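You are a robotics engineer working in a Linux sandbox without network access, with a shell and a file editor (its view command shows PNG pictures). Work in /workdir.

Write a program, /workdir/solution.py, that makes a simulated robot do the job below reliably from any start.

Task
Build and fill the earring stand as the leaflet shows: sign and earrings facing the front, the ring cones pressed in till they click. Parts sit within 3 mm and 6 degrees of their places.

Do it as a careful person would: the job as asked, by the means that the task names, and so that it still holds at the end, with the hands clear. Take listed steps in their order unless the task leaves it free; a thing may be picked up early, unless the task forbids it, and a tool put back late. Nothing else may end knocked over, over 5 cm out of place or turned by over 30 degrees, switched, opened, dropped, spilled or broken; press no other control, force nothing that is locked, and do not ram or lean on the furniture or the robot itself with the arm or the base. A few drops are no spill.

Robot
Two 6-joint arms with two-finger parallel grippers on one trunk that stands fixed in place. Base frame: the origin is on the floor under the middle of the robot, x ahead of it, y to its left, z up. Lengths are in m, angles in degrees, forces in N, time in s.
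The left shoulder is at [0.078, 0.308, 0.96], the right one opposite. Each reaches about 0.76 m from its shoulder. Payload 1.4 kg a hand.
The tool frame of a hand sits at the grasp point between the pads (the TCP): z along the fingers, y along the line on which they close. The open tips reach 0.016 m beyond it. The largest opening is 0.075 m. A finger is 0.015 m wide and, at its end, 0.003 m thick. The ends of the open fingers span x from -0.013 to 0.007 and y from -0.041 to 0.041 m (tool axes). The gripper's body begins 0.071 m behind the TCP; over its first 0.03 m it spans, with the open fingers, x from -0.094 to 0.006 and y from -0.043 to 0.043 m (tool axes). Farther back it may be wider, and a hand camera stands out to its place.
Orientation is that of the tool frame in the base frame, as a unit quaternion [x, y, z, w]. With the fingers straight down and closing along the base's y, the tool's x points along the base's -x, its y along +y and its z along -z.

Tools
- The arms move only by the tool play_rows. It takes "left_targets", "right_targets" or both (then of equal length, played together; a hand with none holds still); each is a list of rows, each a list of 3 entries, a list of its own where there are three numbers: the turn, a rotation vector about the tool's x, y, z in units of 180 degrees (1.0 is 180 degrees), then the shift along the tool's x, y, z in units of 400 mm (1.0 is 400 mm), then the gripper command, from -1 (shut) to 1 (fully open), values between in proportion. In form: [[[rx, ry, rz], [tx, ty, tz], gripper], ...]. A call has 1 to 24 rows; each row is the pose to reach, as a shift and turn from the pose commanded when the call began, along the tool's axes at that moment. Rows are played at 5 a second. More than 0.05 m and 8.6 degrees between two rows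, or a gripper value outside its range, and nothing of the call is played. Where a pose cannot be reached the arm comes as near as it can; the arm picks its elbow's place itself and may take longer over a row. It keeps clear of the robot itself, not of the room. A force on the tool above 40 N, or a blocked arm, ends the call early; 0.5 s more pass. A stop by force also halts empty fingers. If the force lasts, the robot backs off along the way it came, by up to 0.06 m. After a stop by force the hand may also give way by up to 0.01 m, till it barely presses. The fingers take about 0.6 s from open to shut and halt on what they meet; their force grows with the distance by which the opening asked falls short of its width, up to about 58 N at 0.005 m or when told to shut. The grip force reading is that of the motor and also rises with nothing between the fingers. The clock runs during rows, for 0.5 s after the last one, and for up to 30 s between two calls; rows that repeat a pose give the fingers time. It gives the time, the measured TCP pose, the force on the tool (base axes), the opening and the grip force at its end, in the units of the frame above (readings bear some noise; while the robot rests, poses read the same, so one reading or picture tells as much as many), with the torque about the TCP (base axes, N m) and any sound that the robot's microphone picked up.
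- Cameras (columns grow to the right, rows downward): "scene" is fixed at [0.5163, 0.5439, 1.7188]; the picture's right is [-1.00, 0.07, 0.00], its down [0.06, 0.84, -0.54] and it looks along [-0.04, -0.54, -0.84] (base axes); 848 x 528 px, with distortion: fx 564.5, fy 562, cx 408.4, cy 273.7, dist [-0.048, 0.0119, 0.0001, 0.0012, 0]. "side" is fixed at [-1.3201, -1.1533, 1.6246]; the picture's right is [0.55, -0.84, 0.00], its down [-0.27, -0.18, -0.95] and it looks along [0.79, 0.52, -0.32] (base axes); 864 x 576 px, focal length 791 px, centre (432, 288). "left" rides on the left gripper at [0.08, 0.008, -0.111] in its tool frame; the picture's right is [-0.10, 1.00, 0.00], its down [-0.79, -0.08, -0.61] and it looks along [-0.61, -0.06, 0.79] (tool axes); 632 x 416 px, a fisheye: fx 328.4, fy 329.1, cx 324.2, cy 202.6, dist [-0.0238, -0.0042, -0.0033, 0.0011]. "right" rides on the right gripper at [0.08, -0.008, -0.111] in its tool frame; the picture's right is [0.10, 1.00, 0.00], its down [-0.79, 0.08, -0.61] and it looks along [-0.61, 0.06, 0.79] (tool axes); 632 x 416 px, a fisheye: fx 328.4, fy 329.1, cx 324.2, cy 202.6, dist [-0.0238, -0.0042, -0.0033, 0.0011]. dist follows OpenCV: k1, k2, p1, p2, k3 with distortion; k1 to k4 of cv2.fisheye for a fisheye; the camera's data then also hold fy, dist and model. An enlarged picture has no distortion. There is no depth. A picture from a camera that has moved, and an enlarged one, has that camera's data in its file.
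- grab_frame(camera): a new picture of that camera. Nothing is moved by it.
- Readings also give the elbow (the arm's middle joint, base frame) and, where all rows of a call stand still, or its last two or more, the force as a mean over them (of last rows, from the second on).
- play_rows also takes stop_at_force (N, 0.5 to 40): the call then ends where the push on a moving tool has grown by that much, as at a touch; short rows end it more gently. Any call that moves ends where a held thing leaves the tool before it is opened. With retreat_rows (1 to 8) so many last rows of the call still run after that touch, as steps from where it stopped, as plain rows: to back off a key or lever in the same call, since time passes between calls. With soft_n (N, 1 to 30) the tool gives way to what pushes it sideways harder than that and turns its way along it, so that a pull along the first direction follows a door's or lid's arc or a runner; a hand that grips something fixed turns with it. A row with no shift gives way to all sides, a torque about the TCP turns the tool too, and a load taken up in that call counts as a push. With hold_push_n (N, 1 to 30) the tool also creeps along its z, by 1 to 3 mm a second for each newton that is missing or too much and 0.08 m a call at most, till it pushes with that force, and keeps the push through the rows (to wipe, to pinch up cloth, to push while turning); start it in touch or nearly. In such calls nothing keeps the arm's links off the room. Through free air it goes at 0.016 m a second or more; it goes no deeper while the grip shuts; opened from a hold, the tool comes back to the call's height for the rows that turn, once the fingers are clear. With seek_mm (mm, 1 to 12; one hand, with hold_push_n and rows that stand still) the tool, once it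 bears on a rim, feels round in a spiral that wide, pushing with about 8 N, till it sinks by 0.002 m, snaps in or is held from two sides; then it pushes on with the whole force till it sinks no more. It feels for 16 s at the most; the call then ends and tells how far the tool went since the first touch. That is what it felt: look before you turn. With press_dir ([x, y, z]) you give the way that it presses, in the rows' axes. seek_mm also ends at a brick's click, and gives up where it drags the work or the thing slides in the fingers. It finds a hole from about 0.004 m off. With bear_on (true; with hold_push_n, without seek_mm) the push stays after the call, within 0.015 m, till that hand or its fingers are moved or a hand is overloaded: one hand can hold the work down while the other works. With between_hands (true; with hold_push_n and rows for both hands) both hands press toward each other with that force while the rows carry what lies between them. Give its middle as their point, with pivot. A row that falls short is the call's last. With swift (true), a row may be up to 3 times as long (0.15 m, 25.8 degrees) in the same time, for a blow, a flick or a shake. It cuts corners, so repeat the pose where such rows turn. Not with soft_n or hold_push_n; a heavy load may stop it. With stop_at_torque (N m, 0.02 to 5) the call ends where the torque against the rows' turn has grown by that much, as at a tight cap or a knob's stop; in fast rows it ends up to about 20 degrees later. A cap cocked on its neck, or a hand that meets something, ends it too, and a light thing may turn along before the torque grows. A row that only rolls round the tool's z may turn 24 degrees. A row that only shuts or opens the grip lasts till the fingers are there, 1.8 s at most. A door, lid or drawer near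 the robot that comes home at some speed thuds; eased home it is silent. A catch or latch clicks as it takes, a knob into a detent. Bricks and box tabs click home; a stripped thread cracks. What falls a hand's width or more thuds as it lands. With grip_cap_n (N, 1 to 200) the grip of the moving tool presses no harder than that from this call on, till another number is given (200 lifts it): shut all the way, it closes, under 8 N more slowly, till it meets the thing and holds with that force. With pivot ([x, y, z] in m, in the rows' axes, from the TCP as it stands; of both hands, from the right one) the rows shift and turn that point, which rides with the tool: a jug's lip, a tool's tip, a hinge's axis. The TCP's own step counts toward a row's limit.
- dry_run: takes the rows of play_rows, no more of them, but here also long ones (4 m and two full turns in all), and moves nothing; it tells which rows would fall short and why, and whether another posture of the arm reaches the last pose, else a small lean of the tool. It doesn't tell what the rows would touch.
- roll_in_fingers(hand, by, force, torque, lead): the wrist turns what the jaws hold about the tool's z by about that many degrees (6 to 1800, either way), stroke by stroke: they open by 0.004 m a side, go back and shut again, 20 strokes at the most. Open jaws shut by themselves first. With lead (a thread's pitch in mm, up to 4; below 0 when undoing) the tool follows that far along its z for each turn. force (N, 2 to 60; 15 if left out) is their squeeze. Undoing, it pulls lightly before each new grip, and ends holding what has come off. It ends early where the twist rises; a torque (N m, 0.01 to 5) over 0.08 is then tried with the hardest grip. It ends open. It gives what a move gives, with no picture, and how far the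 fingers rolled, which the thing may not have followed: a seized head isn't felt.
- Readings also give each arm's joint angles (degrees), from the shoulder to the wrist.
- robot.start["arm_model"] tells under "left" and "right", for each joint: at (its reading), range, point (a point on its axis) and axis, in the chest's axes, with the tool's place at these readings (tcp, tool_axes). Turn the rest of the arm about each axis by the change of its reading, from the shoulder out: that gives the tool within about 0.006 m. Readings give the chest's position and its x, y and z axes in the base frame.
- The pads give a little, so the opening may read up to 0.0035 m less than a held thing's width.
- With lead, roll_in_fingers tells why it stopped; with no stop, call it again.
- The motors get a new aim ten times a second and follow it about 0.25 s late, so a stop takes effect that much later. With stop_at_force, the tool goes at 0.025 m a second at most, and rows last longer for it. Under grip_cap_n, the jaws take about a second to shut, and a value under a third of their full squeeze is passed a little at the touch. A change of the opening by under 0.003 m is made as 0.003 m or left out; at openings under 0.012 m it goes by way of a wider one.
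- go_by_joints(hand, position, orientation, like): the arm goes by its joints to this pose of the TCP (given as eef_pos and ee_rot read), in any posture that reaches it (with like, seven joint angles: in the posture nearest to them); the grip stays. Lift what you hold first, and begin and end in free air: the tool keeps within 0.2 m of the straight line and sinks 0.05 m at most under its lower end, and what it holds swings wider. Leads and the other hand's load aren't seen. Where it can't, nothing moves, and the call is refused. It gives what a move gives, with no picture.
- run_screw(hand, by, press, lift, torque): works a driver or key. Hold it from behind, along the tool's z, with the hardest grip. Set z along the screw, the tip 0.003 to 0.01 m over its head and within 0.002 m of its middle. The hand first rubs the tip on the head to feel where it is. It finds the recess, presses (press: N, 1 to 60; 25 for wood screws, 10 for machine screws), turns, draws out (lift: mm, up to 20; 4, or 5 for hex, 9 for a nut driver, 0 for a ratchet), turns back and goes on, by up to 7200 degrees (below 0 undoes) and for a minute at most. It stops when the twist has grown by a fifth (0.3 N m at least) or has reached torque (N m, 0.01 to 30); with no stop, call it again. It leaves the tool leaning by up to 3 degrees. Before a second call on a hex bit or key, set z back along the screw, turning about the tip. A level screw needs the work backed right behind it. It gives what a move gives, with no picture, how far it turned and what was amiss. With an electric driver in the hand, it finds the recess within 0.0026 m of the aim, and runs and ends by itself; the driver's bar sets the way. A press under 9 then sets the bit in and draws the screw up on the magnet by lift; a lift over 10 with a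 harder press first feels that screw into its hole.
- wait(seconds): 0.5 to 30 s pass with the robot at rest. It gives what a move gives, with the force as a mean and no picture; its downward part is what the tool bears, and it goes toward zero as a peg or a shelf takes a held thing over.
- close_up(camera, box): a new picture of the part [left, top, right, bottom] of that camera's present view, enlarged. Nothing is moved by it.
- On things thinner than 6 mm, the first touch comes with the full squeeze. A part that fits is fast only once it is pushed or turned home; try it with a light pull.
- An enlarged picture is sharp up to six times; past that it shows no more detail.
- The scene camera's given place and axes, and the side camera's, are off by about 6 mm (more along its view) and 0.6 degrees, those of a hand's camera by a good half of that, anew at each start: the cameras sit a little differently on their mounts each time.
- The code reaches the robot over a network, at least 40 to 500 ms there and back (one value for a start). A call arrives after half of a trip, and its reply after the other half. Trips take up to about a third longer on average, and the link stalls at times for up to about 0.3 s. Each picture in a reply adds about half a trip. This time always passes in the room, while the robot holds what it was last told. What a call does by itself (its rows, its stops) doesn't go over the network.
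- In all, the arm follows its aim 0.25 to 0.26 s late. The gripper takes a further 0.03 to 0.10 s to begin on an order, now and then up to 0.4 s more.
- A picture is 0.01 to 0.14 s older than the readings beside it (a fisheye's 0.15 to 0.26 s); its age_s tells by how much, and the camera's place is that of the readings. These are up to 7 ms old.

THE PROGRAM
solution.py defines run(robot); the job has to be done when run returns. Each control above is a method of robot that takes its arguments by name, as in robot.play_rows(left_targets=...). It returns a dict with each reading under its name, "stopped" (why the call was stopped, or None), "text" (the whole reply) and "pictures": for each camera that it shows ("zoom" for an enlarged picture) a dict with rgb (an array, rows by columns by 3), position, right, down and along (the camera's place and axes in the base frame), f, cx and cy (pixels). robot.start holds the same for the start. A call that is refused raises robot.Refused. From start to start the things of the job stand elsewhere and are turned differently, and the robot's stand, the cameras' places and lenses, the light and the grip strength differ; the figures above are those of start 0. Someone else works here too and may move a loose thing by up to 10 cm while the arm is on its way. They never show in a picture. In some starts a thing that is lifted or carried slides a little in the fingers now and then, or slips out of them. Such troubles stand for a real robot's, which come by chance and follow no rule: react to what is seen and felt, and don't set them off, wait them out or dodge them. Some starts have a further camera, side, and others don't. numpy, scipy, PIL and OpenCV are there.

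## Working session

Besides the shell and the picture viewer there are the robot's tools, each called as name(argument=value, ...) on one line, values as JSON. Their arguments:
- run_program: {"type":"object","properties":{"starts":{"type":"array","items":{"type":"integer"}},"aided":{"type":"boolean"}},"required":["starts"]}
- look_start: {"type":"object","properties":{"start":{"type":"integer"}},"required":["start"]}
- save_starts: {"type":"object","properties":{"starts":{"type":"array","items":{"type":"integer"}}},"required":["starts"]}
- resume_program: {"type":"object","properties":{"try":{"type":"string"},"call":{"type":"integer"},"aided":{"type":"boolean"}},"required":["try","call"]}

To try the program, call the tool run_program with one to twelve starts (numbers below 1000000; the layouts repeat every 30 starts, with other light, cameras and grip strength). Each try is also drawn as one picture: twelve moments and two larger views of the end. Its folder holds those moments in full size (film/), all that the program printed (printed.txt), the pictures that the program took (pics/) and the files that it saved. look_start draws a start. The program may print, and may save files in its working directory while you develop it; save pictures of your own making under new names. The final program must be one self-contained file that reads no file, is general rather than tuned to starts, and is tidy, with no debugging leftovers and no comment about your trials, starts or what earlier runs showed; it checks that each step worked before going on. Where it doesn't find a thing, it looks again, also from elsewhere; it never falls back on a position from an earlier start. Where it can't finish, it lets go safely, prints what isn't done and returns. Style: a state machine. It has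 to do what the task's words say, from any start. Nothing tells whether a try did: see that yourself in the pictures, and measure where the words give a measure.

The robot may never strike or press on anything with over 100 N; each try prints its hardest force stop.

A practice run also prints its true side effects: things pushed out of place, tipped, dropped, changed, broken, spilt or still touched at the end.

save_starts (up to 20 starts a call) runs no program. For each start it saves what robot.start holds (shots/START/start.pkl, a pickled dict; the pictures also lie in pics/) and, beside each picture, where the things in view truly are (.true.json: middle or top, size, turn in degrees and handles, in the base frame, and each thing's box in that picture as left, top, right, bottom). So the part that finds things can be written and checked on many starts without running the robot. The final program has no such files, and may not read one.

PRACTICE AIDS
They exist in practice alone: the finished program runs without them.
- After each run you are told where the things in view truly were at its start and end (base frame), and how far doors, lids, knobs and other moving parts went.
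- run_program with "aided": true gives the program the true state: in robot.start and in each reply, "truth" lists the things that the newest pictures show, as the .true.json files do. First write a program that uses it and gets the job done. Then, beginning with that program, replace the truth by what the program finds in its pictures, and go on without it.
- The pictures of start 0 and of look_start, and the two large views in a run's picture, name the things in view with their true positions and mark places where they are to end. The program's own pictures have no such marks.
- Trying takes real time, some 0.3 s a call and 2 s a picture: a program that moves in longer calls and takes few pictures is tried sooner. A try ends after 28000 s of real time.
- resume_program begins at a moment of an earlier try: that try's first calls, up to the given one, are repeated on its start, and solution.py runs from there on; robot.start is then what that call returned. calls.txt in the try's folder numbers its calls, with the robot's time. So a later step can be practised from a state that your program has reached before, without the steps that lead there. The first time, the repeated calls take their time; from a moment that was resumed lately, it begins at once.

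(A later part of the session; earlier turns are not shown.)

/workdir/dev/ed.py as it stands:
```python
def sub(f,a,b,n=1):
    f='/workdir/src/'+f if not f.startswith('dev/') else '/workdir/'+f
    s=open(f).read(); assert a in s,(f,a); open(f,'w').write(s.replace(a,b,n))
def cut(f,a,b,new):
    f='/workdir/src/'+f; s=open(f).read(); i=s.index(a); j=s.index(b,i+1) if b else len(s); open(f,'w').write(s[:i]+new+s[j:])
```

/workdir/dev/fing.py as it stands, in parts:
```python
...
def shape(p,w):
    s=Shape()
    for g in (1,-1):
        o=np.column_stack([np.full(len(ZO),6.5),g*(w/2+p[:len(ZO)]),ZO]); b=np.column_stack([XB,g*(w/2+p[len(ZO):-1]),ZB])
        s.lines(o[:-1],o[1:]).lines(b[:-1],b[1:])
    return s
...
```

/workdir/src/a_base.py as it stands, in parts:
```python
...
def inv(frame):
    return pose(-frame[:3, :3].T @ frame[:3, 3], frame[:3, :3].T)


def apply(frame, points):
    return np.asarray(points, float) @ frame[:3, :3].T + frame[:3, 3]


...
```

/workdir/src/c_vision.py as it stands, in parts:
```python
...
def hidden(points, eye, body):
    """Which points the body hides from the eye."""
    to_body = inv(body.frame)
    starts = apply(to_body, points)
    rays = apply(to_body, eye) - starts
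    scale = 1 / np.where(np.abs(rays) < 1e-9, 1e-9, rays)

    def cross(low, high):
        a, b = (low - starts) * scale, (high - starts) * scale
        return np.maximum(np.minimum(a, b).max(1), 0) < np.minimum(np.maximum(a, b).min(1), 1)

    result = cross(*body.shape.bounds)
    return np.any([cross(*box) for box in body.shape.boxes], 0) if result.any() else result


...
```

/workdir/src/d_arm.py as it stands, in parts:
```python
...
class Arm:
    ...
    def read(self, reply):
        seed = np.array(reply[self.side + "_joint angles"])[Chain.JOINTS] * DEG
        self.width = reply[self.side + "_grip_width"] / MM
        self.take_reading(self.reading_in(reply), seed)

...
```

```bash
cd /workdir; cat src/d_arm.py src/e_bench.py
```

```text
# ---------------------------------------------------------------- arms


class Arm:
    """Moves one hand to true poses, and learns from its camera how far the joints' readings are off."""

    SWING = np.array([1.1, 0, 0, 0, 1.2, 1.2]) * DEG
    STIFFNESS = np.array([80, 80, 80, 10, 10, 10])
    BACKLASH = np.array([0.25, 0.08, 0.08, 0.1, 0.15, 0.15]) * DEG

    def __init__(self, robot, side):
        start = robot.start
        self.robot, self.side = robot, side
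        self.chain = Chain(start["arm_model"][side], pose(start["chest position"], np.array(start["chest axes"]).T))
        self.camera = Body(None, np.eye(4))
        self.sights = np.zeros((0, 12))
        self.kernel_inverse = np.zeros((0, 0))
        self.mount = self.built_mount = inv(self.reading_in(start)) @ View(start["pictures"][side]).frame
        self.read(start)
        self.command, self.slack = self.angles, np.zeros(6)
        self.opening = 75.0
        self.load, self.held_width = None, 0.0
        self.heard = ""

    @property
    def tool(self):
        return self.camera.local @ inv(self.mount)

    def reading_in(self, reply):
        return pose(reply[self.side + "_eef_pos"], Rotation.from_quat(reply[self.side + "_ee_rot"]).as_matrix())

    def read(self, reply):
        seed = np.array(reply[self.side + "_joint angles"])[Chain.JOINTS] * DEG
        self.width = reply[self.side + "_grip_width"] / MM
        self.take_reading(self.reading_in(reply), seed)

    def take_reading(self, reading, seed):
        self.angles = self.chain.solve(reading, seed)
        self.camera.local = self.chain.forward(self.angles + self.offset(self.angles)) @ self.mount

    @staticmethod
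    def kernel(a, b):
        """How alike the joints' errors are in two postures."""
        squares = (((a[:, None] - b) / DEG * [1, 1, 0.7, 0.6, 0.6, 0.3]) ** 2).sum(2)
        return (1.8 ** 2 + 0.6 ** 2 * np.exp(-squares / (2 * 25 ** 2)) + 0.15 ** 2 * np.exp(-squares / 32)) * DEG ** 2

    def offset(self, angles):
        return (self.kernel(angles[None], self.sights[:, :6]) @ self.kernel_inverse @ self.sights[:, 6:])[0]

    def camera_doubt(self):
        here, likeness = self.angles[None], self.kernel(self.angles[None], self.sights[:, :6])
        variance = (self.kernel(here, here) - likeness @ self.kernel_inverse @ likeness.T)[0, 0]
        tool, jacobian = self.chain.jacobian(self.angles)
        motions = carried(np.kron(np.eye(2), tool[:3, :3].T) @ jacobian, self.mount)
        return motions * np.sqrt(variance + self.BACKLASH ** 2)

    def learn(self):
        """Takes the camera's fitted place as a measure of the joints' errors in this posture."""
        sight = np.r_[self.angles, self.chain.solve(self.tool, self.angles) - self.angles]
        distinct = np.abs(self.sights[:, :6] - self.angles).max(1) > 1.5 * DEG
        self.sights = np.vstack([self.sights[distinct][-80:], sight])
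        postures = self.sights[:, :6]
        self.kernel_inverse = np.linalg.inv(self.kernel(postures, postures) + (0.1 * DEG) ** 2 * np.eye(len(postures)))

    def pictures(self, focus=None, size=240):
        """The hand camera's picture, and an enlarged part of it around a point."""
        wide = View(self.robot.grab_frame(camera=self.side)["pictures"][self.side])
        self.take_reading(wide.frame @ inv(self.built_mount), self.angles)
        if focus is None:
            return [wide]
        corner = np.clip(wide.project(apply(inv(self.camera.frame), focus)) - size / 2, 0, wide.size - 1 - size)
        box = [int(value) for value in np.r_[corner, corner + size]]
        return [wide, View(self.robot.close_up(camera=self.side, box=box)["pictures"]["zoom"])]

    def find_mount(self, views):
        """Finds where the camera truly sits, from the open fingers in its pictures."""
        camera, fingers = Body(None, self.built_mount), Body(finger_outlines(self.width), np.eye(4))
        fit = Fit(Sight(views, camera, no_screen), [fingers], {camera: spread((3, 3, 3.5), (0.3, 0.3, 0.3))}, starts=800)
        if fit.agreement()[0] > 0.4:
            self.camera.local = self.tool @ camera.local
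            self.mount = camera.local

    def posture(self, tool):
        """The joint readings at which the tool would truly be at this pose, and their margin in degrees."""
        angles = self.chain.posture(tool)
        if gap(self.chain.forward(angles), tool)[0] > MM:
            return angles, -90.0
        angles = angles - self.offset(angles)
        return angles, self.chain.margin(angles) / DEG

    def drive(self, tool):
        """The joint command for a true pose near the present one."""
        angles = self.chain.solve(tool, self.angles)
        if gap(self.chain.forward(angles), tool)[0] > 10 * MM:
            raise Trouble(f"a pose is out of the {self.side} arm's reach")
        return angles - self.offset(angles) + self.slack

    def play(self, commands, opening=None, strict=True, **options):
        """Plays joint commands, one to a row."""
        self.opening = self.opening if opening is None else float(np.clip(opening, 0, 75))
        low, high = self.chain.limits + np.array([[1.0], [-1.0]]) * DEG
        path = [self.command]
        for command in np.clip(commands, low, high):
            steps = gap(self.chain.forward(path[-1]), self.chain.forward(command)) / (45 * MM, 7.5 * DEG)
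            path += list(np.linspace(path[-1], command, int(steps.max()) + 2)[1:])
        for first in range(1, len(path), 24):
            from_start = inv(self.chain.forward(self.command))
            moves = [from_start @ self.chain.forward(command) for command in path[first:first + 24]]
            rows = [[(rotvec(m) / math.pi).tolist(), (m[:3, 3] / 0.4).tolist(), self.opening / 37.5 - 1] for m in moves]
            reply = self.robot.play_rows(**{self.side + "_targets": rows}, **options)
            self.read(reply)
            self.heard += str(reply.get("heard", ""))
            self.command = path[first + len(rows) - 1]
            if reply["stopped"] or "out of reach" in reply["text"]:
                self.resume(reply)
                if not strict:
                    return
                raise Trouble(f"the {self.side} arm fell short: {reply['stopped'] or 'out of reach'}")

    def resume(self, reply):
        """After a call that ended early, makes the place where the arm stands its command."""
        self.command = self.angles
        if "now the measured one" in reply["text"]:
            return
        try:
            self.read(self.robot.go_by_joints(hand=self.side, position=list(reply[self.side + "_eef_pos"]),
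                                              orientation=list(reply[self.side + "_ee_rot"]),
                                              like=list(reply[self.side + "_joint angles"])))
        except self.robot.Refused:
            pass

    def set_grip(self, opening, force=200):
        self.play([self.command] * 4, opening, grip_cap_n=force)

    def slide(self, tool, step=4.0):
        """A straight move, in steps of so many millimetres."""
        start = self.tool
        distance, angle = gap(start, tool)
        count = int(max(distance / MM, 2 * angle / DEG) / step) + 2
        self.play([self.drive(blend(start, tool, share)) for share in np.linspace(0, 1, count)[1:]])

    def land(self, tool, height=12.0):
        """Comes down onto a pose; each joint arrives from the same side every time, so that it repeats well."""
        above = self.drive(raised(tool, height))
        swing = [above + share * self.SWING for share in (0, 0, 1, 1, 1, 0.7, 0.45, 0.25, 0.1, 0)]
        self.play(swing + [self.drive(raised(tool, z)) for z in np.linspace(height, 0, 9)[1:]])

    def correct(self, aimed, gain=1.0, limit=3.0):
        """Allows for how far the tool has ended from the aimed pose."""
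        error = np.linalg.solve(self.chain.jacobian(self.angles)[1], difference(self.tool, aimed))
        self.slack = np.clip(self.slack - gain * error, -limit * DEG, limit * DEG)

    def yielding(self, angles, point, force):
        """How far the soft joints give way when the hand pushes at a point with a force."""
        tool, jacobian = self.chain.jacobian(angles)
        return jacobian.T @ np.r_[force, np.cross(point - tool[:3, 3], force)] / self.STIFFNESS

    def push(self, frame, point, force, rows, strict=True):
        """Leads the load toward a pose, in which it would push with a point of it and a force (N)."""
        tool = frame @ self.grip_pose()
        command = self.drive(tool) + self.yielding(self.chain.solve(tool, self.angles), apply(frame, point), force)
        self.play(list(np.linspace(self.command, command, rows + 1)[1:]) + [command], strict=strict)

    def relax(self):
        """Stops pressing on whatever the hand or its load touches."""
        self.play(np.linspace(self.command, self.angles, 4)[1:])

    def hold(self, part, grip):
        """Takes a part on: the fingers have centred it, but along them it sits where the hand happened to be."""
        off = inv(part.frame @ grip) @ self.tool
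        grip = grip @ pose(off[:3, 3] * [1, 0, 1], rot(rotvec(off) * EY))
        self.load = part
        part.parent, part.local = self.camera, inv(grip @ self.mount)
        self.held_width = self.width

    def grip_pose(self):
        """The tool's pose in the frame of the part that it holds."""
        return inv(self.mount @ self.load.local)


# ---------------------------------------------------------------- the parts and the bench


Grip = namedtuple("Grip", "cost frame width")
Sweep = namedtuple("Sweep", "way offset beyond tilt drop")


@dataclass(eq=False)
class Kind:
    """A sort of part: how it is gripped, and how it is worked into its seat (mm, N, degrees)."""

    name: str
    shape: Shape
    grips: list
    room: float                 # beside each open finger
    hover: float                # the height from which the fingers come down on it
    rests: tuple = ()           # turns in which it can lie on level ground
    yaws: tuple = (0,)          # turns that leave it looking the same
    squeeze: float = 200
    depth: float = 0            # how far it sinks into its seat
    toe: tuple = (0, 0, 0)      # the point that feels for the seat
    ends: tuple = ((0, 0, 0),)  # points that must be down when it is home
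    slack: float = 2.0          # by how much they may be up when it is let go
    down: float = 2.5
    sideways: float = 3.0
    sweeps: tuple = ()
    snap: float = 0             # the hardest push for a part that has to click


def grips(width, options):
    return [Grip(cost, at(*place, hand_turn(yaw, lean)), width) for cost, place, yaw, lean in options]


BASE_KIND = Kind("base", BASE, grips(23.7, [(abs(lean - 25) / 10, (-10, side * 113.15, 8), 0, lean)
                                            for side in (-1, 1) for lean in (25, 35, 45)]), room=1.7, hover=16,
                 rests=(turned(0),))
CHEEK_KIND = Kind("cheek", CHEEK, grips(6, [(abs(lean - 42) / 6 + abs(x - 64) / 10, (x, 0, 36), 0, lean)
                                            for x in (56, 64, 72) for lean in (42, 50, 58)]),
                  room=9, hover=40, depth=TAB_DEPTH, toe=(104, 0, -TAB_DEPTH), ends=((24, 0, 0), (104, 0, 0)), slack=4.5,
                  sweeps=(Sweep(EY, 3, 0, 6, 6), Sweep(EX, 3.5, 0, 4, 6)))
RAIL_KIND = Kind("rail", RAIL, grips(16, [(abs(lean - 20) / 10 + abs(y) / 15, (0, y, 21), yaw, lean) for yaw in (-90, 90)
                                          for y in (0, -20, 20, -40, 40) for lean in (5, 20, 30, 40)]),
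                 room=6, hover=32, rests=(turned(0), turned(90, EY), turned(180, EY)), yaws=(0, 180), depth=STEP_NOTCH + RAIL_NOTCH, ends=((0, -98, 0), (0, 98, 0)), slack=2.8,
                 down=3.5, sweeps=(Sweep(-EX, 3, 0, 4, 6), Sweep(EY, 4, 9, 0, 5)))
SIGN_KIND = Kind("sign", SIGN, grips(5, [(abs(lean - 30) / 10 + y / 15, (0, y, 36), -90, lean)
                                         for y in (0, 15, 30, 45) for lean in (30, 40, 50, 56)]),
                 room=8, hover=36, depth=FORK_DEPTH + SIGN_NOTCH, ends=((0, -98, 0), (0, 98, 0)), slack=5,
                 down=4, sideways=2.3, sweeps=(Sweep(-EX, 3, 0, 7, 18), Sweep(EY, 5, 18, 0, 9)))
CARD_KIND = Kind("card", CARD, grips(44, [(abs(lean - 42) / 10, (-4, 0, 47), 0, lean) for lean in (42, 50, 58)]),
                 room=4.5, hover=34, squeeze=15, depth=CARD_DEPTH, slack=3, down=1.5, sideways=1.5,
                 sweeps=(Sweep(EX, 3, 0, 8, 6),))
CONE_KIND = Kind("ring cone", CONE, grips(26, [(abs(lean - 15) / 10 + abs(yaw) / 60, (0, 0, 20), yaw, lean)
                                               for yaw in range(-60, 61, 20) for lean in (15, 25, 35, 45)]),
                 room=5, hover=40, yaws=(0, 30, -30, 60, -60), depth=PEG, toe=(0, 0, -PEG), slack=4,
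                 sweeps=(Sweep(EX, 3, 0, 8, 4),), snap=22)

RESTING = spread((1.0, 1.0, 0.3), (0.4, 0.4, 0.5))
SEATED = spread((0.3, 0.3, 0.3), (0.8, 0.5, 0.2))
IN_HAND = spread((1.0, 0.3, 1.0), (0.5, 0.7, 0.5))


class Part(Body):
    def __init__(self, kind, local, parent):
        super().__init__(kind.shape, local, parent)
        self.kind, self.name, self.colour = kind, kind.name, None

    def rest_on(self, parent, frame):
        self.parent, self.local = parent, inv(parent.frame) @ frame


class Bench:
    """What is known of the things on the table, and the looks and moves that depend on it."""

    def __init__(self, kit):
        tray = self.tray = Body(TRAY, kit)
        self.furniture = [Body(TABLE, np.eye(4), tray), Body(TRUNK, np.eye(4))]
        self.base = Part(BASE_KIND, at(z=BASE_HEIGHT), tray)
        self.cheeks = [Part(CHEEK_KIND, at(-59, y, HOLDER_HEIGHT), tray) for y in (190, 245)]
        self.cones = [Part(CONE_KIND, at(x, 300, HOLDER_HEIGHT), tray) for x in (-22, 48)]
        self.sign = Part(SIGN_KIND, at(-2, 355, 3.5, turned(90)), tray)
        self.cards = [Part(CARD_KIND, at(x, y, 3), tray) for x in STRIPS_X for y in STRIPS_Y]
        self.rails = [Part(RAIL_KIND, np.eye(4), tray) for _ in range(3)]
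        self.lost = list(self.rails)

    @property
    def parts(self):
        parts = [self.base, self.sign] + self.cheeks + self.cones + self.cards + self.rails
        return [part for part in parts if part not in self.lost]

    @property
    def bodies(self):
        return [self.tray] + self.parts

    def lose(self, part):
        part.rest_on(self.tray, part.frame)
        self.lost += [other for other in self.parts if part in other.lineage()]

    def clearance(self, points, without=None, limit=25.0):
        """How near (mm) the points come to anything on the table."""
        return min(body.shape.distance(apply(inv(body.frame), points), limit * MM)
                   for body in self.bodies + self.furniture if body is not without) / MM

    @staticmethod
    def hand_points(opening, load=None, grip=None):
        points = [PALM_POINTS, finger_points(round(opening))]
        return np.concatenate(points + ([] if load is None else [apply(inv(grip), load.shape.points)]))

    def room_for(self, arm, part, tool, opening, force=0.0):
        """By how many mm or degrees the open hand is clear of things and of its joints' ends, at a pose and over it."""
        angles, margin = arm.posture(tool)
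        room = min(margin, arm.posture(raised(tool, max(part.kind.hover, part.kind.depth + 20)))[1]) - 3
        points = self.hand_points(opening)
        if room > 0:
            pressing = arm.chain.forward(angles + arm.yielding(angles, tool[:3, 3], -force * EZ))
            room = min(room, TRUNK.distance(apply(pressing, points), 25 * MM) / MM - 3)
        for height in (0, 15, 30, 45):
            if room > 0:
                room = min(room, self.clearance(apply(raised(tool, height), points), part) + 2 * (height == 0))
        return room

    def choose_grip(self, arms, part, places, choices=None):
        """The arm, grip and place (out of some, each with a cost) that serve best for moving a part; None if none."""
        def stretch(arm, frame):
            return max(0.0, (1 if arm.side == "right" else -1) * frame[1, 3] - 0.05) * 20

        options = [(grip.cost + cost + abs(yaw) % 180 / 90 + stretch(arm, part.frame) + stretch(arm, place),
                    arm, yaw, grip, place) for cost, place in places for arm in arms for yaw in part.kind.yaws
                   for grip in choices or part.kind.grips]
        best, rooms = (math.inf, None), {}

        def room(arm, tool, grip, force):
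            key = arm, tool.round(6).tobytes()
            if key not in rooms:
                rooms[key] = self.room_for(arm, part, tool, grip.width + 2 * part.kind.room, force)
            return rooms[key]

        for cost, arm, yaw, grip, place in sorted(options, key=lambda option: option[0]):
            if cost >= best[0]:
                break
            least = 25.0
            for frame, force in ((part.frame @ at(rotation=turned(yaw)), 0), (place, part.kind.snap)):
                least = min(least, room(arm, frame @ grip.frame, grip, force)) if least > 1 else least
            if least > 1:
                least = min(least, part.shape.distance(apply(grip.frame, PALM_POINTS), 25 * MM) / MM)
            if least > 1:
                best = min(best, (cost + max(0, 20 / least - 3), (arm, yaw, grip, place)), key=lambda pair: pair[0])
        if best[1] is None:
            return None
        arm, yaw, grip, place = best[1]
        part.local = part.local @ at(rotation=turned(yaw))
        return arm, grip, place

    def ground(self, points):
        """The height, in the tray's frame, of the level surface under all of the points; None if there is none."""
        x, y, _ = (apply(inv(self.tray.frame), points) / MM).T
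        if x.min() > -204 and x.max() < 119 and np.abs(y).max() < 397:
            return 0.0
        if x.min() > -225 and x.max() < 150 and np.abs(y).min() > 410 and np.abs(y).max() < 510:
            return -TRAY_HEIGHT
        return None

    def free_places(self, part, keep_off):
        """Places where a part can stand clear of all else and of a body, the handiest ones first."""
        places = []
        for x, y, yaw in np.ndindex(10, 41, 4):
            place = self.tray.frame @ at(-190 + 15 * x, -500 + 25 * y, 0, turned(45 * yaw))
            points = apply(place, part.shape.points[::5])
            ground = self.ground(points)
            if ground is None or keep_off.shape.distance(apply(inv(keep_off.frame), points), 20 * MM) < 20 * MM:
                continue
            room = self.clearance(points * [1, 1, 0] + apply(self.tray.frame, 29 * MM * EZ) * EZ, part, 30)
            if room > 17:
                reach = math.hypot(place[0, 3] - 0.36, (abs(place[1, 3]) - 0.25) / 2)
                places.append((min(yaw, 4 - yaw) + 60 / room + 15 * reach, raised(place, ground)))
        return sorted(places, key=lambda pair: pair[0])[:60]

    def route(self, arm, start, goal, top, back):
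        """Joint readings along a way that rises to a height, draws back, crosses over and comes down."""
        ends = []
        for tool in (start, goal):
            rise = max(0.0, top - tool[2, 3]) / MM
            frames = [raised(tool, height) for height in np.linspace(0, rise, int(rise / 30) + 2)]
            ends.append(frames + [shifted(frames[-1], -back * MM * EX)])
        low, high = arm.chain.limits + np.array([[2.0], [-2.0]]) * DEG
        corners = np.clip([arm.angles] + [arm.posture(tool)[0] for tool in ends[0][1:] + ends[1][::-1]], low, high)
        frames = [arm.chain.forward(angles) for angles in corners]
        lengths = np.cumsum([0] + [(gap(a, b) / (MM, DEG / 5)).max() + 1e-6 for a, b in zip(frames, frames[1:])])
        marks = lengths[-1] * (1 - np.cos(np.linspace(0, math.pi, int(lengths[-1] / 22) + 4))) / 2
        return np.column_stack([np.interp(marks, lengths, joint) for joint in corners.T])

    def travel(self, arm, goal, opening=None):
        """Takes the hand and its load to a pose by the lowest way that is clear."""
        start = arm.tool
        points = self.hand_points(max(arm.opening, opening or 0), arm.load, arm.load and arm.grip_pose())
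        at_ends = [self.clearance(apply(tool, points), arm.load) for tool in (start, goal)]
        lowest, best = min(start[2, 3], goal[2, 3]), (-math.inf, None)
        for lift, back in ((0, 0), (40, 0), (80, 0), (120, 0), (160, 0), (60, 90), (200, 0), (130, 90), (250, 0), (220, 90)):
            path, spare = self.route(arm, start, goal, lowest + lift * MM, back), 0.0
            for angles in np.concatenate([path, (path[1:] + path[:-1]) / 2]):
                tool = arm.chain.forward(angles + arm.offset(angles))
                wanted = min(22, *(room - 2 + gap(tool, end)[0] / MM / 8 for room, end in zip(at_ends, (start, goal))))
                spare = min(spare, self.clearance(apply(tool, points), arm.load) - wanted)
                if spare < best[0]:
                    break
            best = max(best, (spare, path), key=lambda pair: pair[0])
            if spare >= 0:
                break
        arm.play(best[1][1:] + arm.slack, opening)

    def look(self, arm, focus, doubts=None, size=240):
        """Fits the hand camera's place, and the given bodies' within their doubts, to new pictures."""
        doubts = doubts or {}
        sight = Sight(arm.pictures(focus, size), arm.camera, hand_screen(inv(arm.mount), arm.width))
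        camera_doubt, best = arm.camera_doubt(), None
        for scale in (1, 3, 8):
            widened = {arm.camera: camera_doubt * min(scale, 1.5), **{body: scale * doubts[body] for body in doubts}}
            fit = Fit(sight, self.bodies, widened, starts=1500 * min(scale, 4))
            worst = min([fit.agreement()[0]] + [fit.agreement(body)[0] for body in doubts if fit.agreement(body)[1] > 12])
            if best is None or worst > best[0] + 0.06:
                best = worst, fit, fit.state
            fit.undo()
            if best[0] > (0.72 if scale == 1 and doubts else 0.5):
                break
        _, fit, state = best
        self.fit = fit
        if fit.agreement()[0] < 0.3:
            raise Trouble("the hand camera's picture does not match the bench")
        fit.place(state)
        arm.learn()
        return fit

    def confirm(self, fit, part):
        """Gives a part up for lost if the pictures do not show it where they should."""
        share, count = fit.agreement(part)
        if share < 0.3 and count > 30:
            self.lose(part)
            raise Trouble(f"the {part.name} is not where it was")

    def resting(self, without=None):
        """The bodies that are not in a hand."""
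        return [body for body in self.bodies if self.tray in body.lineage() and without not in body.lineage()]

    def refit(self, sight, part, doubt):
        """Fits one part, with all that it carries, to pictures whose camera is known."""
        carried_along = [body for body in self.bodies if part in body.lineage()]
        return Fit(sight, carried_along, {part: doubt}, self.resting(part), starts=400)

    def search(self, sight, part, region, count=2):
        """Poses in a region of the tray's frame where a picture shows such a part, each with its evidence."""
        others = self.resting(part)
        finder, found = Finder(sight, self.tray.frame, region, others), []
        for rest in (laid_down(part.shape, rotation) for rotation in part.kind.rests):
            edges = top_edges(part.shape, rest)
            for score, place in finder.best(edges, range(0, 180 if 180 in part.kind.yaws else 360, 2), count):
                for level in (place, place @ at(rotation=turned(180))) if score > 0.1 * length_of(edges) else ():
                    probe, ray = Body(part.shape, level @ rest), apply(inv(level), sight.camera.frame[:3, 3])
                    doubt = np.column_stack([spread((2, 2, 1), (1.5, 1.5, 1)), np.r_[ray / ray[2] * 8 * MM, 0, 0, 0]])
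                    fit = Fit(sight, [probe], {probe: carried(doubt, rest)}, others, starts=400)
                    self.note("candidate", score, probe, fit)
                    if fit.agreement()[0] > 0.5 and abs(self.clearance(apply(probe.frame, part.shape.points), part)) < 6:
                        found.append((fit.evidence(), probe.frame))
        return sorted(found, key=lambda pair: -pair[0])

    def search_nearby(self, sight, part):
        """Makes sure that a loose part is where it is thought to be, and not a little aside or on another side."""
        middle = apply(part.local, np.mean(part.shape.bounds, 0)) / MM
        found = self.search(sight, part, [(value - 120, value + 120) for value in middle[:2]], 1)
        if found and found[0][0] > 1.1 * self.refit(sight, part, RESTING).evidence() + 5:
            points = apply(inv(part.frame) @ found[0][1], part.shape.points)
            if np.abs(points.mean(0) - part.shape.points.mean(0)).max() > 4 * MM or found[0][1][:3, 2] @ part.frame[:3, 2] < 0.9:
                part.rest_on(self.tray, found[0][1])
                raise Moved(f"the {part.name} lies otherwise than it did")

    def search_hand(self, sight, arm):
        """Finds the load again after it has slid or turned between the fingers."""
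        part, to_part = arm.load, arm.grip_pose()
        before, trials = part.local, []
        for angle in range(-54, 55, 6):
            part.local = before @ to_part @ at(rotation=turned(angle, EY)) @ inv(to_part)
            fit = Fit(sight, [part], {part: carried(spread((6, 0.3, 6), (0.4, 3, 0.4)), inv(to_part))}, starts=400)
            trials.append((fit.evidence(), part.local))
        part.local = before
        evidence, local = max(trials, key=lambda pair: pair[0])
        own = Fit(sight, [part], {part: carried(IN_HAND / 4, inv(to_part))}, starts=100)
        self.note("hand", evidence, Body(part.shape, inv(before) @ local), own)
        if evidence > own.evidence() + 0.1 * own.agreement()[1] + 3:
            part.local = local

    def review(self, sights):
        """Checks every part against pictures from above, and looks for those that are not in their places."""
        for part in self.resting()[1:]:
            fits = []
            for sight in sights if part not in self.lost else ():
                fit = self.refit(sight, part, 2 * RESTING)
                fits += [(fit.evidence(), fit.agreement()[0], part.local)] * int(fit.agreement()[1] > 20)
                fit.undo()
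            if fits:
                _, share, local = max(fits, key=lambda entry: entry[0])
                self.note("review", share, part, None)
                if max(entry[1] for entry in fits) < 0.4:
                    self.lose(part)
                elif gap(local, part.local)[0] > 2.5 * MM:
                    part.local = local
        for kind in dict.fromkeys(part.kind for part in self.lost):
            missing = [part for part in self.lost if part.kind is kind]
            found = []
            for sight in sights:
                y = apply(inv(self.tray.frame), sight.camera.frame[:3, 3])[1] / MM
                found += self.search(sight, missing[0], ((-245, 200), (max(y - 300, -600), min(y + 300, 600))), 3)
            for evidence, frame in sorted(found, key=lambda pair: -pair[0]):
                points = apply(frame, kind.shape.points)
                if missing and evidence > 8 and min(part.shape.distance(apply(inv(part.frame), points), MM) for part in self.parts) > -3 * MM:
                    part = missing.pop()
                    part.rest_on(self.tray, frame)
                    self.lost.remove(part)
                    self.note("found", evidence, part, None)

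    def read_colours(self, sight):
        """Tells the colour of each card whose face a picture shows."""
        view, eye = sight.views[0], sight.camera.frame[:3, 3]
        face = np.array([(-1.2, y, z) for y in range(-18, 19, 3) for z in range(16, 55, 3)]) * MM
        for card in self.cards:
            if card.colour is None and card not in self.lost:
                points = apply(card.frame, face)
                seen = apply(inv(sight.camera.frame), points)
                clear = view.shows(seen) & ~sight.screen(seen) & ~np.any([hidden(points, eye, b) for b in self.bodies], 0)
                if clear.sum() > 25:
                    tint = np.median(np.log(view.sample(view.tone, view.project(seen[clear]))), 0)
                    if np.ptp(tint) > 0.12:
                        card.colour = ("red", "green", "blue")[tint.argmax()]
```

```bash
cd /workdir; cat src/f_job.py; cat src/dev.py dev/e11.py dev/t_hand.py dev/lib.py dev/show.py dev/mk.sh
```

```text
# ---------------------------------------------------------------- handling

class Hands:
    """The skills that the job is made of."""

    def __init__(self, arms, bench):
        self.arms, self.bench = arms, bench

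    def go_home(self, arm):
        home = at(230, 470 if arm.side == "left" else -470, 1020, hand_turn(0, 10))
        if gap(arm.tool, home)[0] > 60 * MM:
            self.bench.travel(arm, home)

    def make_way_for(self, arm):
        for other in self.arms:
            if other is not arm:
                self.go_home(other)

    def overlook(self, arm, ahead, aside, height, lean):
        """Looks at the tray from a place above it (mm from its middle), and returns what the camera saw."""
        self.make_way_for(arm)
        x, y, z = self.bench.tray.frame[:3, 3] / MM + (ahead, aside * (1 if arm.side == "left" else -1), height)
        self.bench.travel(arm, at(np.clip(x, 255 + 2 * lean, 450), y, z, hand_turn(0, lean)), None if arm.load else 75)
        if not len(arm.sights):
            arm.find_mount(arm.pictures() + [View(arm.robot.start["pictures"][arm.side])])
        sight = self.bench.look(arm, None).sight
        self.bench.read_colours(sight)
        return sight._replace(camera=Body(None, arm.camera.frame))

    def approach(self, arm, target, look, point, tolerance, opening=None):
        """Brings the hand to a pose that is measured anew with each look, till a point is near enough to its place."""
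        self.make_way_for(arm)
        height = next((h for h in (45, 30, 20) if arm.posture(raised(target(), h))[1] > 2.5), 12)
        self.bench.travel(arm, raised(target(), height), opening)
        look()
        for _ in range(6):
            aimed = target()
            arm.land(aimed)
            look()
            arm.correct(aimed, 0.9)
            error = difference(arm.tool @ inv(target()) @ pose(point()), pose(point()))
            self.note("hover", error)
            if np.abs(error[:2]).max() < tolerance * MM and np.abs(error[3:]).max() < 0.7 * tolerance * DEG:
                return
            if error[2] > 10 * MM:
                break
        if np.abs(error[:3]).max() > 6 * MM:
            raise Trouble(f"the {arm.side} hand does not get to its place")

    def seize(self, arm, part, grip):
        """Looks at a part from just above it, and closes the fingers on it."""
        kind, planned, shares = part.kind, part.frame, []

        def point():
            return (part.frame @ grip.frame)[:3, 3]

        def look():
            fit = self.bench.look(arm, point(), {part: RESTING})
            shares.append(fit.agreement(part)[0])
            if part.parent is self.bench.tray and kind.rests and (len(shares) == 1 or shares[-1] < shares[-2] - 0.12):
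                self.bench.search_nearby(fit.sight, part)
            self.bench.confirm(fit, part)
            if (gap(part.frame, planned) > (8 * MM, 6 * DEG)).any():
                raise Moved(f"the {part.name} has moved")

        self.approach(arm, lambda: raised(part.frame @ grip.frame, kind.hover), look, point,
                      min(2.0, kind.room / 2), grip.width + 2 * kind.room)
        arm.slide(part.frame @ grip.frame)
        arm.set_grip(0, kind.squeeze)
        self.note("grip %.1f" % arm.width, difference(arm.tool, part.frame @ grip.frame))
        if abs(arm.width - grip.width + 1) > 3.5:
            raise Trouble(f"the fingers did not close on the {part.name}")
        arm.hold(part, grip.frame)

    def look_at_load(self, arm, focus, scale, doubts=None):
        """Measures how the load sits in the hand, and where the bodies are that it has to meet."""
        part, before = arm.load, arm.grip_pose()
        if arm.width < arm.held_width / 2:
            raise Trouble(f"the {part.name} has slipped out")
        fit = self.bench.look(arm, focus, {part: scale * carried(IN_HAND, inv(before)), **(doubts or {})})
        if fit.agreement(part)[0] < 0.62:
            self.bench.search_hand(fit.sight, arm)
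        for body in doubts or ():
            self.bench.confirm(fit, body)
        if (gap(arm.grip_pose(), before) > (8 * MM, 8 * DEG)).any():
            raise Moved(f"the {part.name} has slid in the fingers")

    def lift(self, arm):
        part = arm.load
        arm.slide(raised(arm.tool, part.kind.depth + 20))
        self.look_at_load(arm, part.frame[:3, 3], 1.0)

    def release(self, arm, support):
        part, opening = arm.load, arm.width + 1 + 2 * arm.load.kind.room
        arm.relax()
        part.rest_on(support, part.frame)
        arm.load = None
        arm.set_grip(opening)
        arm.slide(raised(arm.tool, part.kind.hover), 6)

    def set_down(self, arm, place):
        part = arm.load
        self.approach(arm, lambda: raised(place, 8) @ arm.grip_pose(), lambda: self.look_at_load(arm, None, 0.4),
                      lambda: place[:3, 3], 4.0)
        arm.push(raised(place, -3), np.zeros(3), np.zeros(3), 6)
        arm.push(pose(part.frame[:3, 3], place[:3, :3]), np.zeros(3), -2 * EZ, 3)
        self.release(arm, self.bench.tray)
        part.rest_on(self.bench.tray, pose(np.r_[part.frame[:2, 3], place[2, 3]], place[:3, :3]))

    def draw(self, arm, place):
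        """Draws the held base over the tray; the soft arm is steered by how far it falls short."""
        base, start, slack = arm.load, arm.load.frame, arm.slack
        count = int(gap(start, place)[0] / (12 * MM)) + 1
        for share in np.minimum(np.arange(1, count + 3) / count, 1):
            aimed = blend(start, place, share) @ arm.grip_pose()
            arm.play(np.linspace(arm.command, arm.drive(aimed), 5)[1:])
            arm.correct(aimed, 0.6, 12)
        arm.slack = slack
        self.release(arm, self.bench.tray)
        base.rest_on(self.bench.tray, pose(np.r_[base.frame[:2, 3], place[2, 3]], rot(rotvec(base.frame) * EZ)))
        self.bench.look(arm, None, {base: spread((4, 4, 0), (0, 0, 2))})

    def insert(self, arm, seat, doubts, side):
        """Sets the held part down tilted beside its seat, slides it till it catches, rights it and presses it home.

        Tells whether it went in."""
        part, kind = arm.load, arm.load.kind
        toe = np.array(kind.toe) * MM
        sweeps = [sweep._replace(way=sweep.way * [1, side, 1]) for sweep in kind.sweeps]

        def stage(shift, tilted):
            turn = sum((np.cross(EZ, sweep.way) * sweep.tilt * DEG for sweep in tilted), np.zeros(3))
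            return seat() @ pose(toe + shift * MM, rot(turn)) @ pose(-toe)

        def height(point):
            return (apply(inv(seat()) @ part.frame, point) - point)[2] / MM

        def highest():
            return max(height(np.array(end) * MM) for end in kind.ends)

        def push(shift, tilted, sideways, rows):
            arm.push(stage(shift, tilted), toe, seat()[:3, :3] @ (sideways - kind.down * EZ), rows)
            self.trace.append(str(((apply(inv(seat()) @ part.frame, toe) - toe) / MM).round(1)))

        def slide(sweep, later):
            aside = -sum(other.way * other.offset for other in later)
            count = max(3, round((sweep.offset + sweep.beyond) / 3))
            for step in range(1, count + 1):
                along = step / count * (sweep.offset + sweep.beyond) - sweep.offset
                force = sweep.way * kind.sideways * min(step / 3, 1)
                push(aside + along * sweep.way + height(toe) * EZ, [sweep] + later, force, 4)
                if sweep.beyond and highest() < kind.slack - 2:
                    break
            lower = max(sum(other.drop for other in later), height(toe) - sweep.drop)
            push(aside + 0.6 * along * sweep.way + lower * EZ, later, sweep.way * kind.sideways / 2, 7)

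        def look():
            self.look_at_load(arm, apply(seat(), toe), 0.4, doubts)

        def press():
            push(np.zeros(3), [], np.zeros(3), 5)
            arm.push(seat(), np.mean(kind.ends, 0) * MM, -1.5 * kind.down * EZ, 4)
            arm.push(part.frame, toe, -0.5 * EZ, 3)
            look()
            self.note(" ".join(self.trace) + "\n      pressed", difference(inv(seat()) @ part.frame, np.eye(4)))
            self.trace.clear()
            return highest()

        start = kind.depth * EZ - sum(sweep.way * sweep.offset for sweep in sweeps)
        self.approach(arm, lambda: stage(start + 5 * EZ, sweeps) @ arm.grip_pose(), look, lambda: apply(seat(), toe), 1.3)
        arm.push(stage(start - 2 * EZ, sweeps), toe, np.zeros(3), 7)
        self.trace = []
        push(start, sweeps, np.zeros(3), 3)
        for index, sweep in enumerate(sweeps):
            slide(sweep, sweeps[index + 1:])
        last, left = sweeps[-1], press()
        for sign in (-1, 1, -1):
            if last.beyond and kind.slack < left < kind.depth - sweeps[0].drop + 3:
                slide(last._replace(way=sign * last.way, offset=0), [])
                left = press()
        return left <= kind.slack

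    def click_in(self, arm, seat):
        """Presses harder and harder till the held part is heard to snap in."""
        for force in (8, 11, 14, 18, 22, 27):
            if "snap" not in arm.heard:
                arm.push(seat, np.zeros(3), -force * EZ, 4, strict=False)
                self.note("press %d %s" % (force, arm.heard), difference(arm.load.frame, seat))
        arm.push(seat, np.zeros(3), -1 * EZ, 4, strict=False)
        return "snap" in arm.heard


# ---------------------------------------------------------------- the job

CARD_ROWS = {"top": ("red", "green", "blue"), "middle": ("blue", "red", "green"), "bottom": ("green", "blue", "red")}
TABLE_HEIGHT = 740
WORKING_DISTANCE = 0.42


@dataclass(eq=False)
class Seat:
    """A place on the stand, in the frame of the base or of the part in another seat, with the part that is in it."""

    name: str
    kind: Kind
    local: np.ndarray
    support: "Seat" = None
    colour: str = None
    part: Part = None


def leaflet():
    """The seats in the order in which the leaflet fills them."""
    sides = (("right", -1), ("left", 1))
    cheeks = [Seat(f"{name} cheek", CHEEK_KIND, at(CHEEK_X, side * CHEEK_Y)) for name, side in sides]
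    rails = [Seat(f"{name} rail", RAIL_KIND, at(CHEEK_X + x, 0, z - STEP_NOTCH - RAIL_NOTCH))
             for name, (x, z) in zip(CARD_ROWS, STEPS[::-1])]
    sign = Seat("sign", SIGN_KIND, at(CHEEK_X + FORK[0], 0, FORK[1] - FORK_DEPTH - SIGN_NOTCH))
    cards = [Seat(f"{colour} card of the {name} row", CARD_KIND, at(0, slot * CARD_PITCH, RAIL_HEIGHT - CARD_DEPTH), rail, colour)
             for rail, name in zip(rails, CARD_ROWS) for slot, colour in zip((-1, 0, 1), CARD_ROWS[name])]
    cones = [Seat(f"{name} ring cone", CONE_KIND, at(HOLE_X, side * HOLE_Y)) for name, side in sides]
    return cheeks + rails + [sign] + cards + cones


class Job:
    """The state machine: each state is a method that returns the next one."""

    PATIENCE = 14

    def __init__(self, robot):
        self.robot = robot
        self.arms = [Arm(robot, side) for side in ("left", "right")]
        self.seats = leaflet()
        self.bench = self.hands = None
        self.arm = self.part = self.grip = self.place = self.seat = self.then = None
        self.troubles = 0
        self.inspected = False

    def run(self):
        state = self.locate_kit
        while state:
            try:
                state = state()
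            except (Trouble, self.robot.Refused) as trouble:
                print(trouble)
                self.hands.note("TROUBLE " + str(trouble), np.zeros(6))
                self.troubles += 1
                if self.troubles > self.PATIENCE:
                    return
                state = self.plan if isinstance(trouble, Moved) else self.recover

    def locate_kit(self):
        view = View(self.robot.grab_frame(camera="scene")["pictures"]["scene"])
        sight = Sight([view], Body(None, view.frame), no_screen)
        finder = Finder(sight, at(z=TABLE_HEIGHT + TRAY_HEIGHT), ((250, 750), (-600, 600)))
        self.bench = Bench(finder.best(top_edges(TRAY, np.eye(4)), np.arange(-8, 8.1, 0.5), 1)[0][1])
        self.hands = Hands(self.arms, self.bench)
        doubts = {sight.camera: spread((6, 6, 10), (0.6, 0.6, 0.6)), self.bench.tray: spread((15, 15, 3), (0, 0, 1.5))}
        Fit(sight, self.bench.bodies, doubts, starts=400)
        return self.calibrate

    def calibrate(self):
        for arm in self.arms:
            self.hands.go_home(arm)
        for arm in self.arms:
            self.hands.overlook(arm, -170, 230, 200, 25)
        return self.survey

    def survey(self):
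        sights = [self.hands.overlook(arm, -185, aside, 250, 0) for arm in self.arms[::-1] for aside in (110, 350)]
        self.bench.review(sights)
        for seat in self.seats:
            if seat.part and not self.sits_well(seat, seat.part):
                seat.part = None
        if self.bench.lost:
            raise Trouble(f"a {self.bench.lost[0].name} is not found")
        return self.plan

    def support_of(self, seat):
        return seat.support.part if seat.support else self.bench.base

    def sits_well(self, seat, part):
        if part in self.bench.lost or part.parent is not self.support_of(seat):
            return False
        error = difference(part.local, seat.local)
        self.hands.note("sits " + seat.name, error)
        return np.abs(error[:3]).max() < 3.5 * MM and np.abs(error[3:5]).max() < 6 * DEG

    def working_place(self):
        """Where the base has to lie for the arms to reach all of its seats."""
        kit = self.bench.tray.frame
        wanted = apply(inv(kit), (WORKING_DISTANCE, 0.02, kit[2, 3])) / MM
        return kit @ at(np.clip(wanted[0], -109, 0), np.clip(wanted[1], -25, 30), BASE_HEIGHT)

    def begin(self, part, places, then):
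        """Sets out to take a part to one of some places, or goes on with it if it is in a hand."""
        self.part, self.then = part, then
        for arm in self.arms:
            if arm.load is part:
                self.arm, width = arm, arm.width + 1 + 2 * part.kind.room
                for _, self.place in places:
                    if self.bench.room_for(arm, part, self.place @ arm.grip_pose(), width, part.kind.snap) > 0:
                        return then
                raise Trouble(f"the {part.name} sits badly in the hand")
        choice = self.bench.choose_grip(self.arms, part, places)
        if choice is None:
            return None
        self.arm, self.grip, self.place = choice
        self.hands.note("===== %s %s %s %s" % (then.__name__, part.name, self.arm.side, self.grip.frame[:3, 2]), np.r_[self.place[:3, 3], self.grip.frame[:3, 3] / MM * DEG])
        return self.fetch

    def plan(self):
        bench, base = self.bench, self.bench.base
        place = self.working_place()
        held = [arm.load for arm in self.arms if arm.load]
        if base.frame[0, 3] > place[0, 3] + 15 * MM and not any(seat.part for seat in self.seats):
            lane = Body(Shape().solid((-110, -140, -30), (200, 140, 30)), place)
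            for rail in held or bench.rails:
                if rail.kind is RAIL_KIND and (held or lane.shape.distance(apply(inv(place) @ rail.frame, RAIL.points), MM) < 0):
                    return self.begin(rail, bench.free_places(rail, lane), self.park)
            if not held:
                return self.begin(base, [(0, place)], self.draw_base)
        seat = self.seat = next((seat for seat in self.seats if seat.part is None), None)
        if seat is None:
            return self.finish if self.inspected else self.inspect
        self.inspected = False
        place, used = self.support_of(seat).frame @ seat.local, [seat.part for seat in self.seats]
        for part in held or sorted(bench.parts, key=lambda part: gap(part.frame, place)[0] > 30 * MM):
            if part.kind is seat.kind and part.colour == seat.colour and part not in used:
                state = self.begin(part, [(0, place)], self.fit_in)
                if state:
                    return state
        raise Trouble(f"no grip serves for the {seat.name}")

    def fetch(self):
        self.hands.seize(self.arm, self.part, self.grip)
        if self.part is not self.bench.base:
            self.hands.lift(self.arm)
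        return self.then

    def park(self):
        self.hands.set_down(self.arm, self.place)
        self.bench.confirm(self.bench.look(self.arm, self.part.frame[:3, 3], {self.part: RESTING}), self.part)
        return self.plan

    def draw_base(self):
        self.hands.draw(self.arm, self.place)
        self.hands.note("base", difference(self.bench.base.frame, self.place))
        return self.plan

    def fit_in(self):
        arm, part, support = self.arm, self.part, self.support_of(self.seat)

        def seat():
            return support.frame @ self.seat.local

        doubts = {self.bench.base: RESTING / 2}
        doubts.update({other.part: SEATED for other in self.seats if other.part and other.kind is CHEEK_KIND})
        doubts.setdefault(support, SEATED)
        arm.heard = ""
        for attempt in range(5):
            if self.hands.insert(arm, seat, doubts, (-1) ** attempt):
                break
            self.hands.note("FAILED", np.zeros(6))
            arm.slide(raised(seat() @ arm.grip_pose(), part.kind.depth + 12))
        else:
            raise Trouble(f"the {self.seat.name} does not go in")
        if part.kind.snap and not self.hands.click_in(arm, seat()):
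            raise Trouble(f"the {self.seat.name} does not click")
        self.hands.release(arm, support)
        part.local = self.seat.local
        self.bench.confirm(self.bench.look(arm, part.frame[:3, 3], {**doubts, part: RESTING}), part)
        if not self.sits_well(self.seat, part):
            raise Moved(f"the {self.seat.name} does not sit well")
        self.seat.part = part
        return self.plan

    def inspect(self):
        self.inspected = True
        return self.survey

    def recover(self):
        """Takes the hands off whatever they touch; a part that is no longer in the fingers has to be found again."""
        for arm in self.arms:
            arm.slack = np.zeros(6)
            arm.relax()
            if arm.load is self.bench.base:
                self.hands.release(arm, self.bench.tray)
            elif arm.load and arm.width < arm.held_width / 2:
                self.bench.lose(arm.load)
                arm.load = None
            elif arm.load is None and arm.opening == 0:
                arm.set_grip(arm.width + 10)
        return self.survey

    def finish(self):
        for arm in self.arms:
            self.hands.go_home(arm)
        print("The earring stand is built and filled.")


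import pickle, time, traceback
from PIL import Image
np.set_printoptions(precision=2, suppress=True, linewidth=200)
class Rec:
    """Development wrapper: logs every call and reply."""
    def __init__(self, robot):
        self._r = robot; self.start = robot.start; self.Refused = robot.Refused
        self.log = [('start', {}, self._slim(robot.start))]
    def _slim(self, r):
        d = {k: v for k, v in r.items() if k != 'pictures'}
        d['pictures'] = {c: {k: v for k, v in p.items() if k != 'rgb'} for c, p in r.get('pictures', {}).items()}
        return d
    def __getattr__(self, name):
        f = getattr(self._r, name)
        def g(**kw):
            r = f(**kw)
            self.log.append((name, kw, self._slim(r)))
            return r
        return g
    def save(self):
        pickle.dump(self.log, open('log.pkl', 'wb'))
LOG = []; LOOKS = [0]; REC = [None]
def dlog(*a):
    LOG.append('[%d] ' % (len(REC[0].log) - 1) + ' '.join(str(x) for x in a)); open('log.txt', 'a').write(LOG[-1] + '\n')
def draw_fit(fit, scale=1.0):
    out = []; k = 0
    for m in fit.marks:
        im = np.clip(255 * (m.view.rgb / 255) ** 0.7, 0, 255).astype(np.uint8)
        n = len(m.edge); w = fit.weight[0][k:k + n]; p = m.pixels + m.normal * (fit.target[0] - fit.miss)[k:k + n, None]; k += n
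        for q, ww in zip(p, w):
            cv2.circle(im, tuple((q * 16).astype(int).tolist()), 16, (0, 255, 0) if ww > 0.25 else (255, 0, 255), -1, cv2.LINE_AA, 4)
        out.append(im)
    h = max(i.shape[0] for i in out)
    return np.hstack([np.pad(i, ((0, h - i.shape[0]), (0, 0), (0, 0))) for i in out])
_look = Bench.look
def look(self, arm, focus, doubts=None, *a, **kw):
    before = arm.tool; t = time.process_time(); was = {b: b.local for b in doubts or {}}
    try: return _look(self, arm, focus, doubts, *a, **kw)
    finally:
        LOOKS[0] += 1; f = self.fit
        Image.fromarray(draw_fit(f)).save('look%03d.jpg' % LOOKS[0], quality=88)
        pickle.dump(dict(views=[{k: v for k, v in vars(x).items() if k not in ('rgb', 'tone')} for x in f.sight.views], call=len(REC[0].log) - 1, camera=arm.camera.frame, mount=arm.mount, width=arm.width,
            tray=self.tray.frame, parts=[(p.name, p.frame, p.colour, p is arm.load) for p in self.parts]), open('look%03d.pkl' % LOOKS[0], 'wb'))
        dlog('     look%03d' % LOOKS[0], arm.side[0], '%.2f/%d' % f.agreement(), 'cam %.1f %.1f' % tuple(gap(arm.tool, before) / (MM, DEG)),
             ' '.join('%s %.2f/%d moved %.1f %.1f' % (getattr(b, 'name', 'tray'), *f.agreement(b), *(gap(b.local, was[b]) / (MM, DEG))) for b in was), '%.1fs' % (time.process_time() - t))
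Bench.look = look
def bnote(self, what, value, body, fit):
    fr = body.frame
    dlog('      ~' + what, getattr(body, 'name', ''), '%.2f' % value, (apply(fr, np.mean(body.shape.bounds, 0)) / MM).round(), (rotvec(fr) / DEG).round(), '' if fit is None else '%.2f/%d ev %.0f' % (*fit.agreement(), fit.evidence()))
Bench.note = bnote
Hands.note = lambda self, what, error: dlog('  ', what, (error[:3] / MM).round(1), (error[3:] / DEG).round(1))
def run(robot):
    robot = REC[0] = Rec(robot)
    try: experiment(robot)
    except Exception:
        dlog(traceback.format_exc()); print(traceback.format_exc().strip().split("\n")[-1][-200:])
        robot.wait(seconds=1.0); robot.grab_frame(camera='scene'); robot.grab_frame(camera='left'); robot.grab_frame(camera='right')
    robot.save()
def true_near(part):
    tr=[r for n,k,r in REC[0].log if 'truth' in r][-1]['truth']; c=apply(part.frame,np.mean(part.shape.bounds,0))
    if not tr: return None
    t=min(tr,key=lambda t:np.linalg.norm(np.array(t['centre'])-c)); return t['name'],t['centre'],t['yaw'],t.get('tilt')
Job.PATIENCE=4
def experiment(robot):
    job=Job(robot); job.run(); dlog('END',[s.name for s in job.seats if not s.part]); dlog([c.colour for c in job.bench.cards])
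exec(open('/workdir/dev/lib.py').read())
# in-hand search on the turned cheek of run 22, start 33
d=rundir('22:33'); log=pickle.load(open(d+'/log.pkl','rb'))
pics=sorted(glob.glob(d+'/pics/*_left.png')); zs=sorted(glob.glob(d+'/pics/*_zoom.png'))
class R: start=pickle.load(open('/workdir/shots/3/start.pkl','rb'))
arm=Arm(R,'left'); arm.read(log[0][2]); arm.width=75
arm.find_mount([View(load_pic(pics[1])),View(load_pic(pics[0]))]); arm.width=5.2
b=Bench(at(527,50,752)); Bench.note=lambda s,w,v,body,fit: print(w,'%.0f'%v,body.frame[:3,3]/MM,rotvec(body.frame)/DEG,fit.agreement(),fit.evidence())
for k in (-7,-6,-5,-1):
    z=zs[k]; n=int(os.path.basename(z)[:3]); w=[p for p in pics if int(os.path.basename(p)[:3])==n-1][0]
    part=b.cheeks[0]; arm.load=part; part.parent,part.local=arm.camera,inv(at(64,0,36,hand_turn(0,42))@arm.mount)
    t=time.time(); b.search_hand(Sight([View(load_pic(w)),View(load_pic(z))],arm.camera,hand_screen(inv(arm.mount),5.2)),arm); print(n,arm.grip_pose()[:3,3]/MM,time.time()-t)
for f in open('/workdir/dev/core').read().split(): exec(open('/workdir/'+f).read())
import pickle,sys,glob,json,os,time
from PIL import Image
np.set_printoptions(precision=2,suppress=True,linewidth=220)
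def reading(r,s): return pose(r[s+'_eef_pos'],Rotation.from_quat(r[s+'_ee_rot']).as_matrix())
def rundir(a):
    a=str(a); return glob.glob('/workdir/runs/%03d_*%s'%(int(a.split(':')[0]),'start'+a.split(':')[1] if ':' in a else ''))[0]
def load_pic(f):
    c = json.load(open(f.replace('.png', '.json'))); c = {k: (np.array(v) if isinstance(v, list) else v) for k, v in c.items()}
    c['rgb'] = np.array(Image.open(f).convert('RGB')); return c
def save_row(ims, f='/tmp/a.png', cols=None):
    cols = cols or len(ims); h = max(i.shape[0] for i in ims); w = max(i.shape[1] for i in ims)
    M = np.zeros((h * ((len(ims) + cols - 1) // cols), w * cols, 3), np.uint8)
    for k, i in enumerate(ims): M[h * (k // cols):h * (k // cols) + i.shape[0], w * (k % cols):w * (k % cols) + i.shape[1]] = i
    Image.fromarray(M).save(f)
import sys,glob
from PIL import Image
d=glob.glob('/workdir/runs/%03d_*%s'%(int(sys.argv[1].split(':')[0]),'start'+sys.argv[1].split(':')[1] if ':' in sys.argv[1] else ''))[0]
sc=float(sys.argv[2]); ims=[Image.open(f'{d}/look{int(n):03d}.jpg') for n in sys.argv[3:]]
ims=[i.resize((int(i.width*sc),int(i.height*sc)),Image.LANCZOS) for i in ims]
w=max(i.width for i in ims);h=max(i.height for i in ims); cols=max(1,1600//w)
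M=Image.new('RGB',(w*min(cols,len(ims)),h*((len(ims)+cols-1)//cols)))
for k,i in enumerate(ims): M.paste(i,(w*(k%cols),h*(k//cols)))
M.save('/tmp/a.png')
#!/bin/bash
# usage: mk.sh part... ; concatenates into solution.py
cd /workdir; cat "$@" > solution.py; python3 -m py_compile solution.py && python3 -m pyflakes solution.py 2>/dev/null; echo built $(wc -l < solution.py)
```

```bash
cd /workdir; python3 - <<'EOF'
exec(open('/workdir/dev/ed.py').read())
sub('c_vision.py','''    to_body = inv(body.frame)
    starts = apply(to_body, points)
''','''    if not body.shape.boxes:
        return np.zeros(len(points), bool)
    to_body = inv(body.frame)
    starts = apply(to_body, points)
''')
EOF
python3 dev/t_hand.py && dev/mk.sh $(cat dev/core) src/dev.py dev/e11.py
```

```text
hand 101 [ 1.43 -0.36  0.1 ] [-0.14 -1.72  0.25] (np.float64(0.7414497963956561), np.int64(288)) 98.33754136194895
90 [63.79  0.05 35.34] 0.7888176441192627
hand 116 [-6.98 -0.36 14.86] [ 0.03 19.99  0.28] (np.float64(0.49075473887849796), np.int64(288)) 26.137364797007407
93 [59.48  0.05 44.13] 0.7636733055114746
hand 110 [-6.66 -0.42 13.88] [ 0.08 19.35  0.35] (np.float64(0.4617713157975567), np.int64(289)) 17.85191026549388
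97 [59.35  0.07 44.28] 0.751676082611084
hand 108 [-6.65 -0.44 13.91] [-0.05 19.35  0.3 ] (np.float64(0.4629943780196426), np.int64(288)) 18.142380869657064
111 [59.34  0.07 44.24] 0.7591598033905029
built 1698
```

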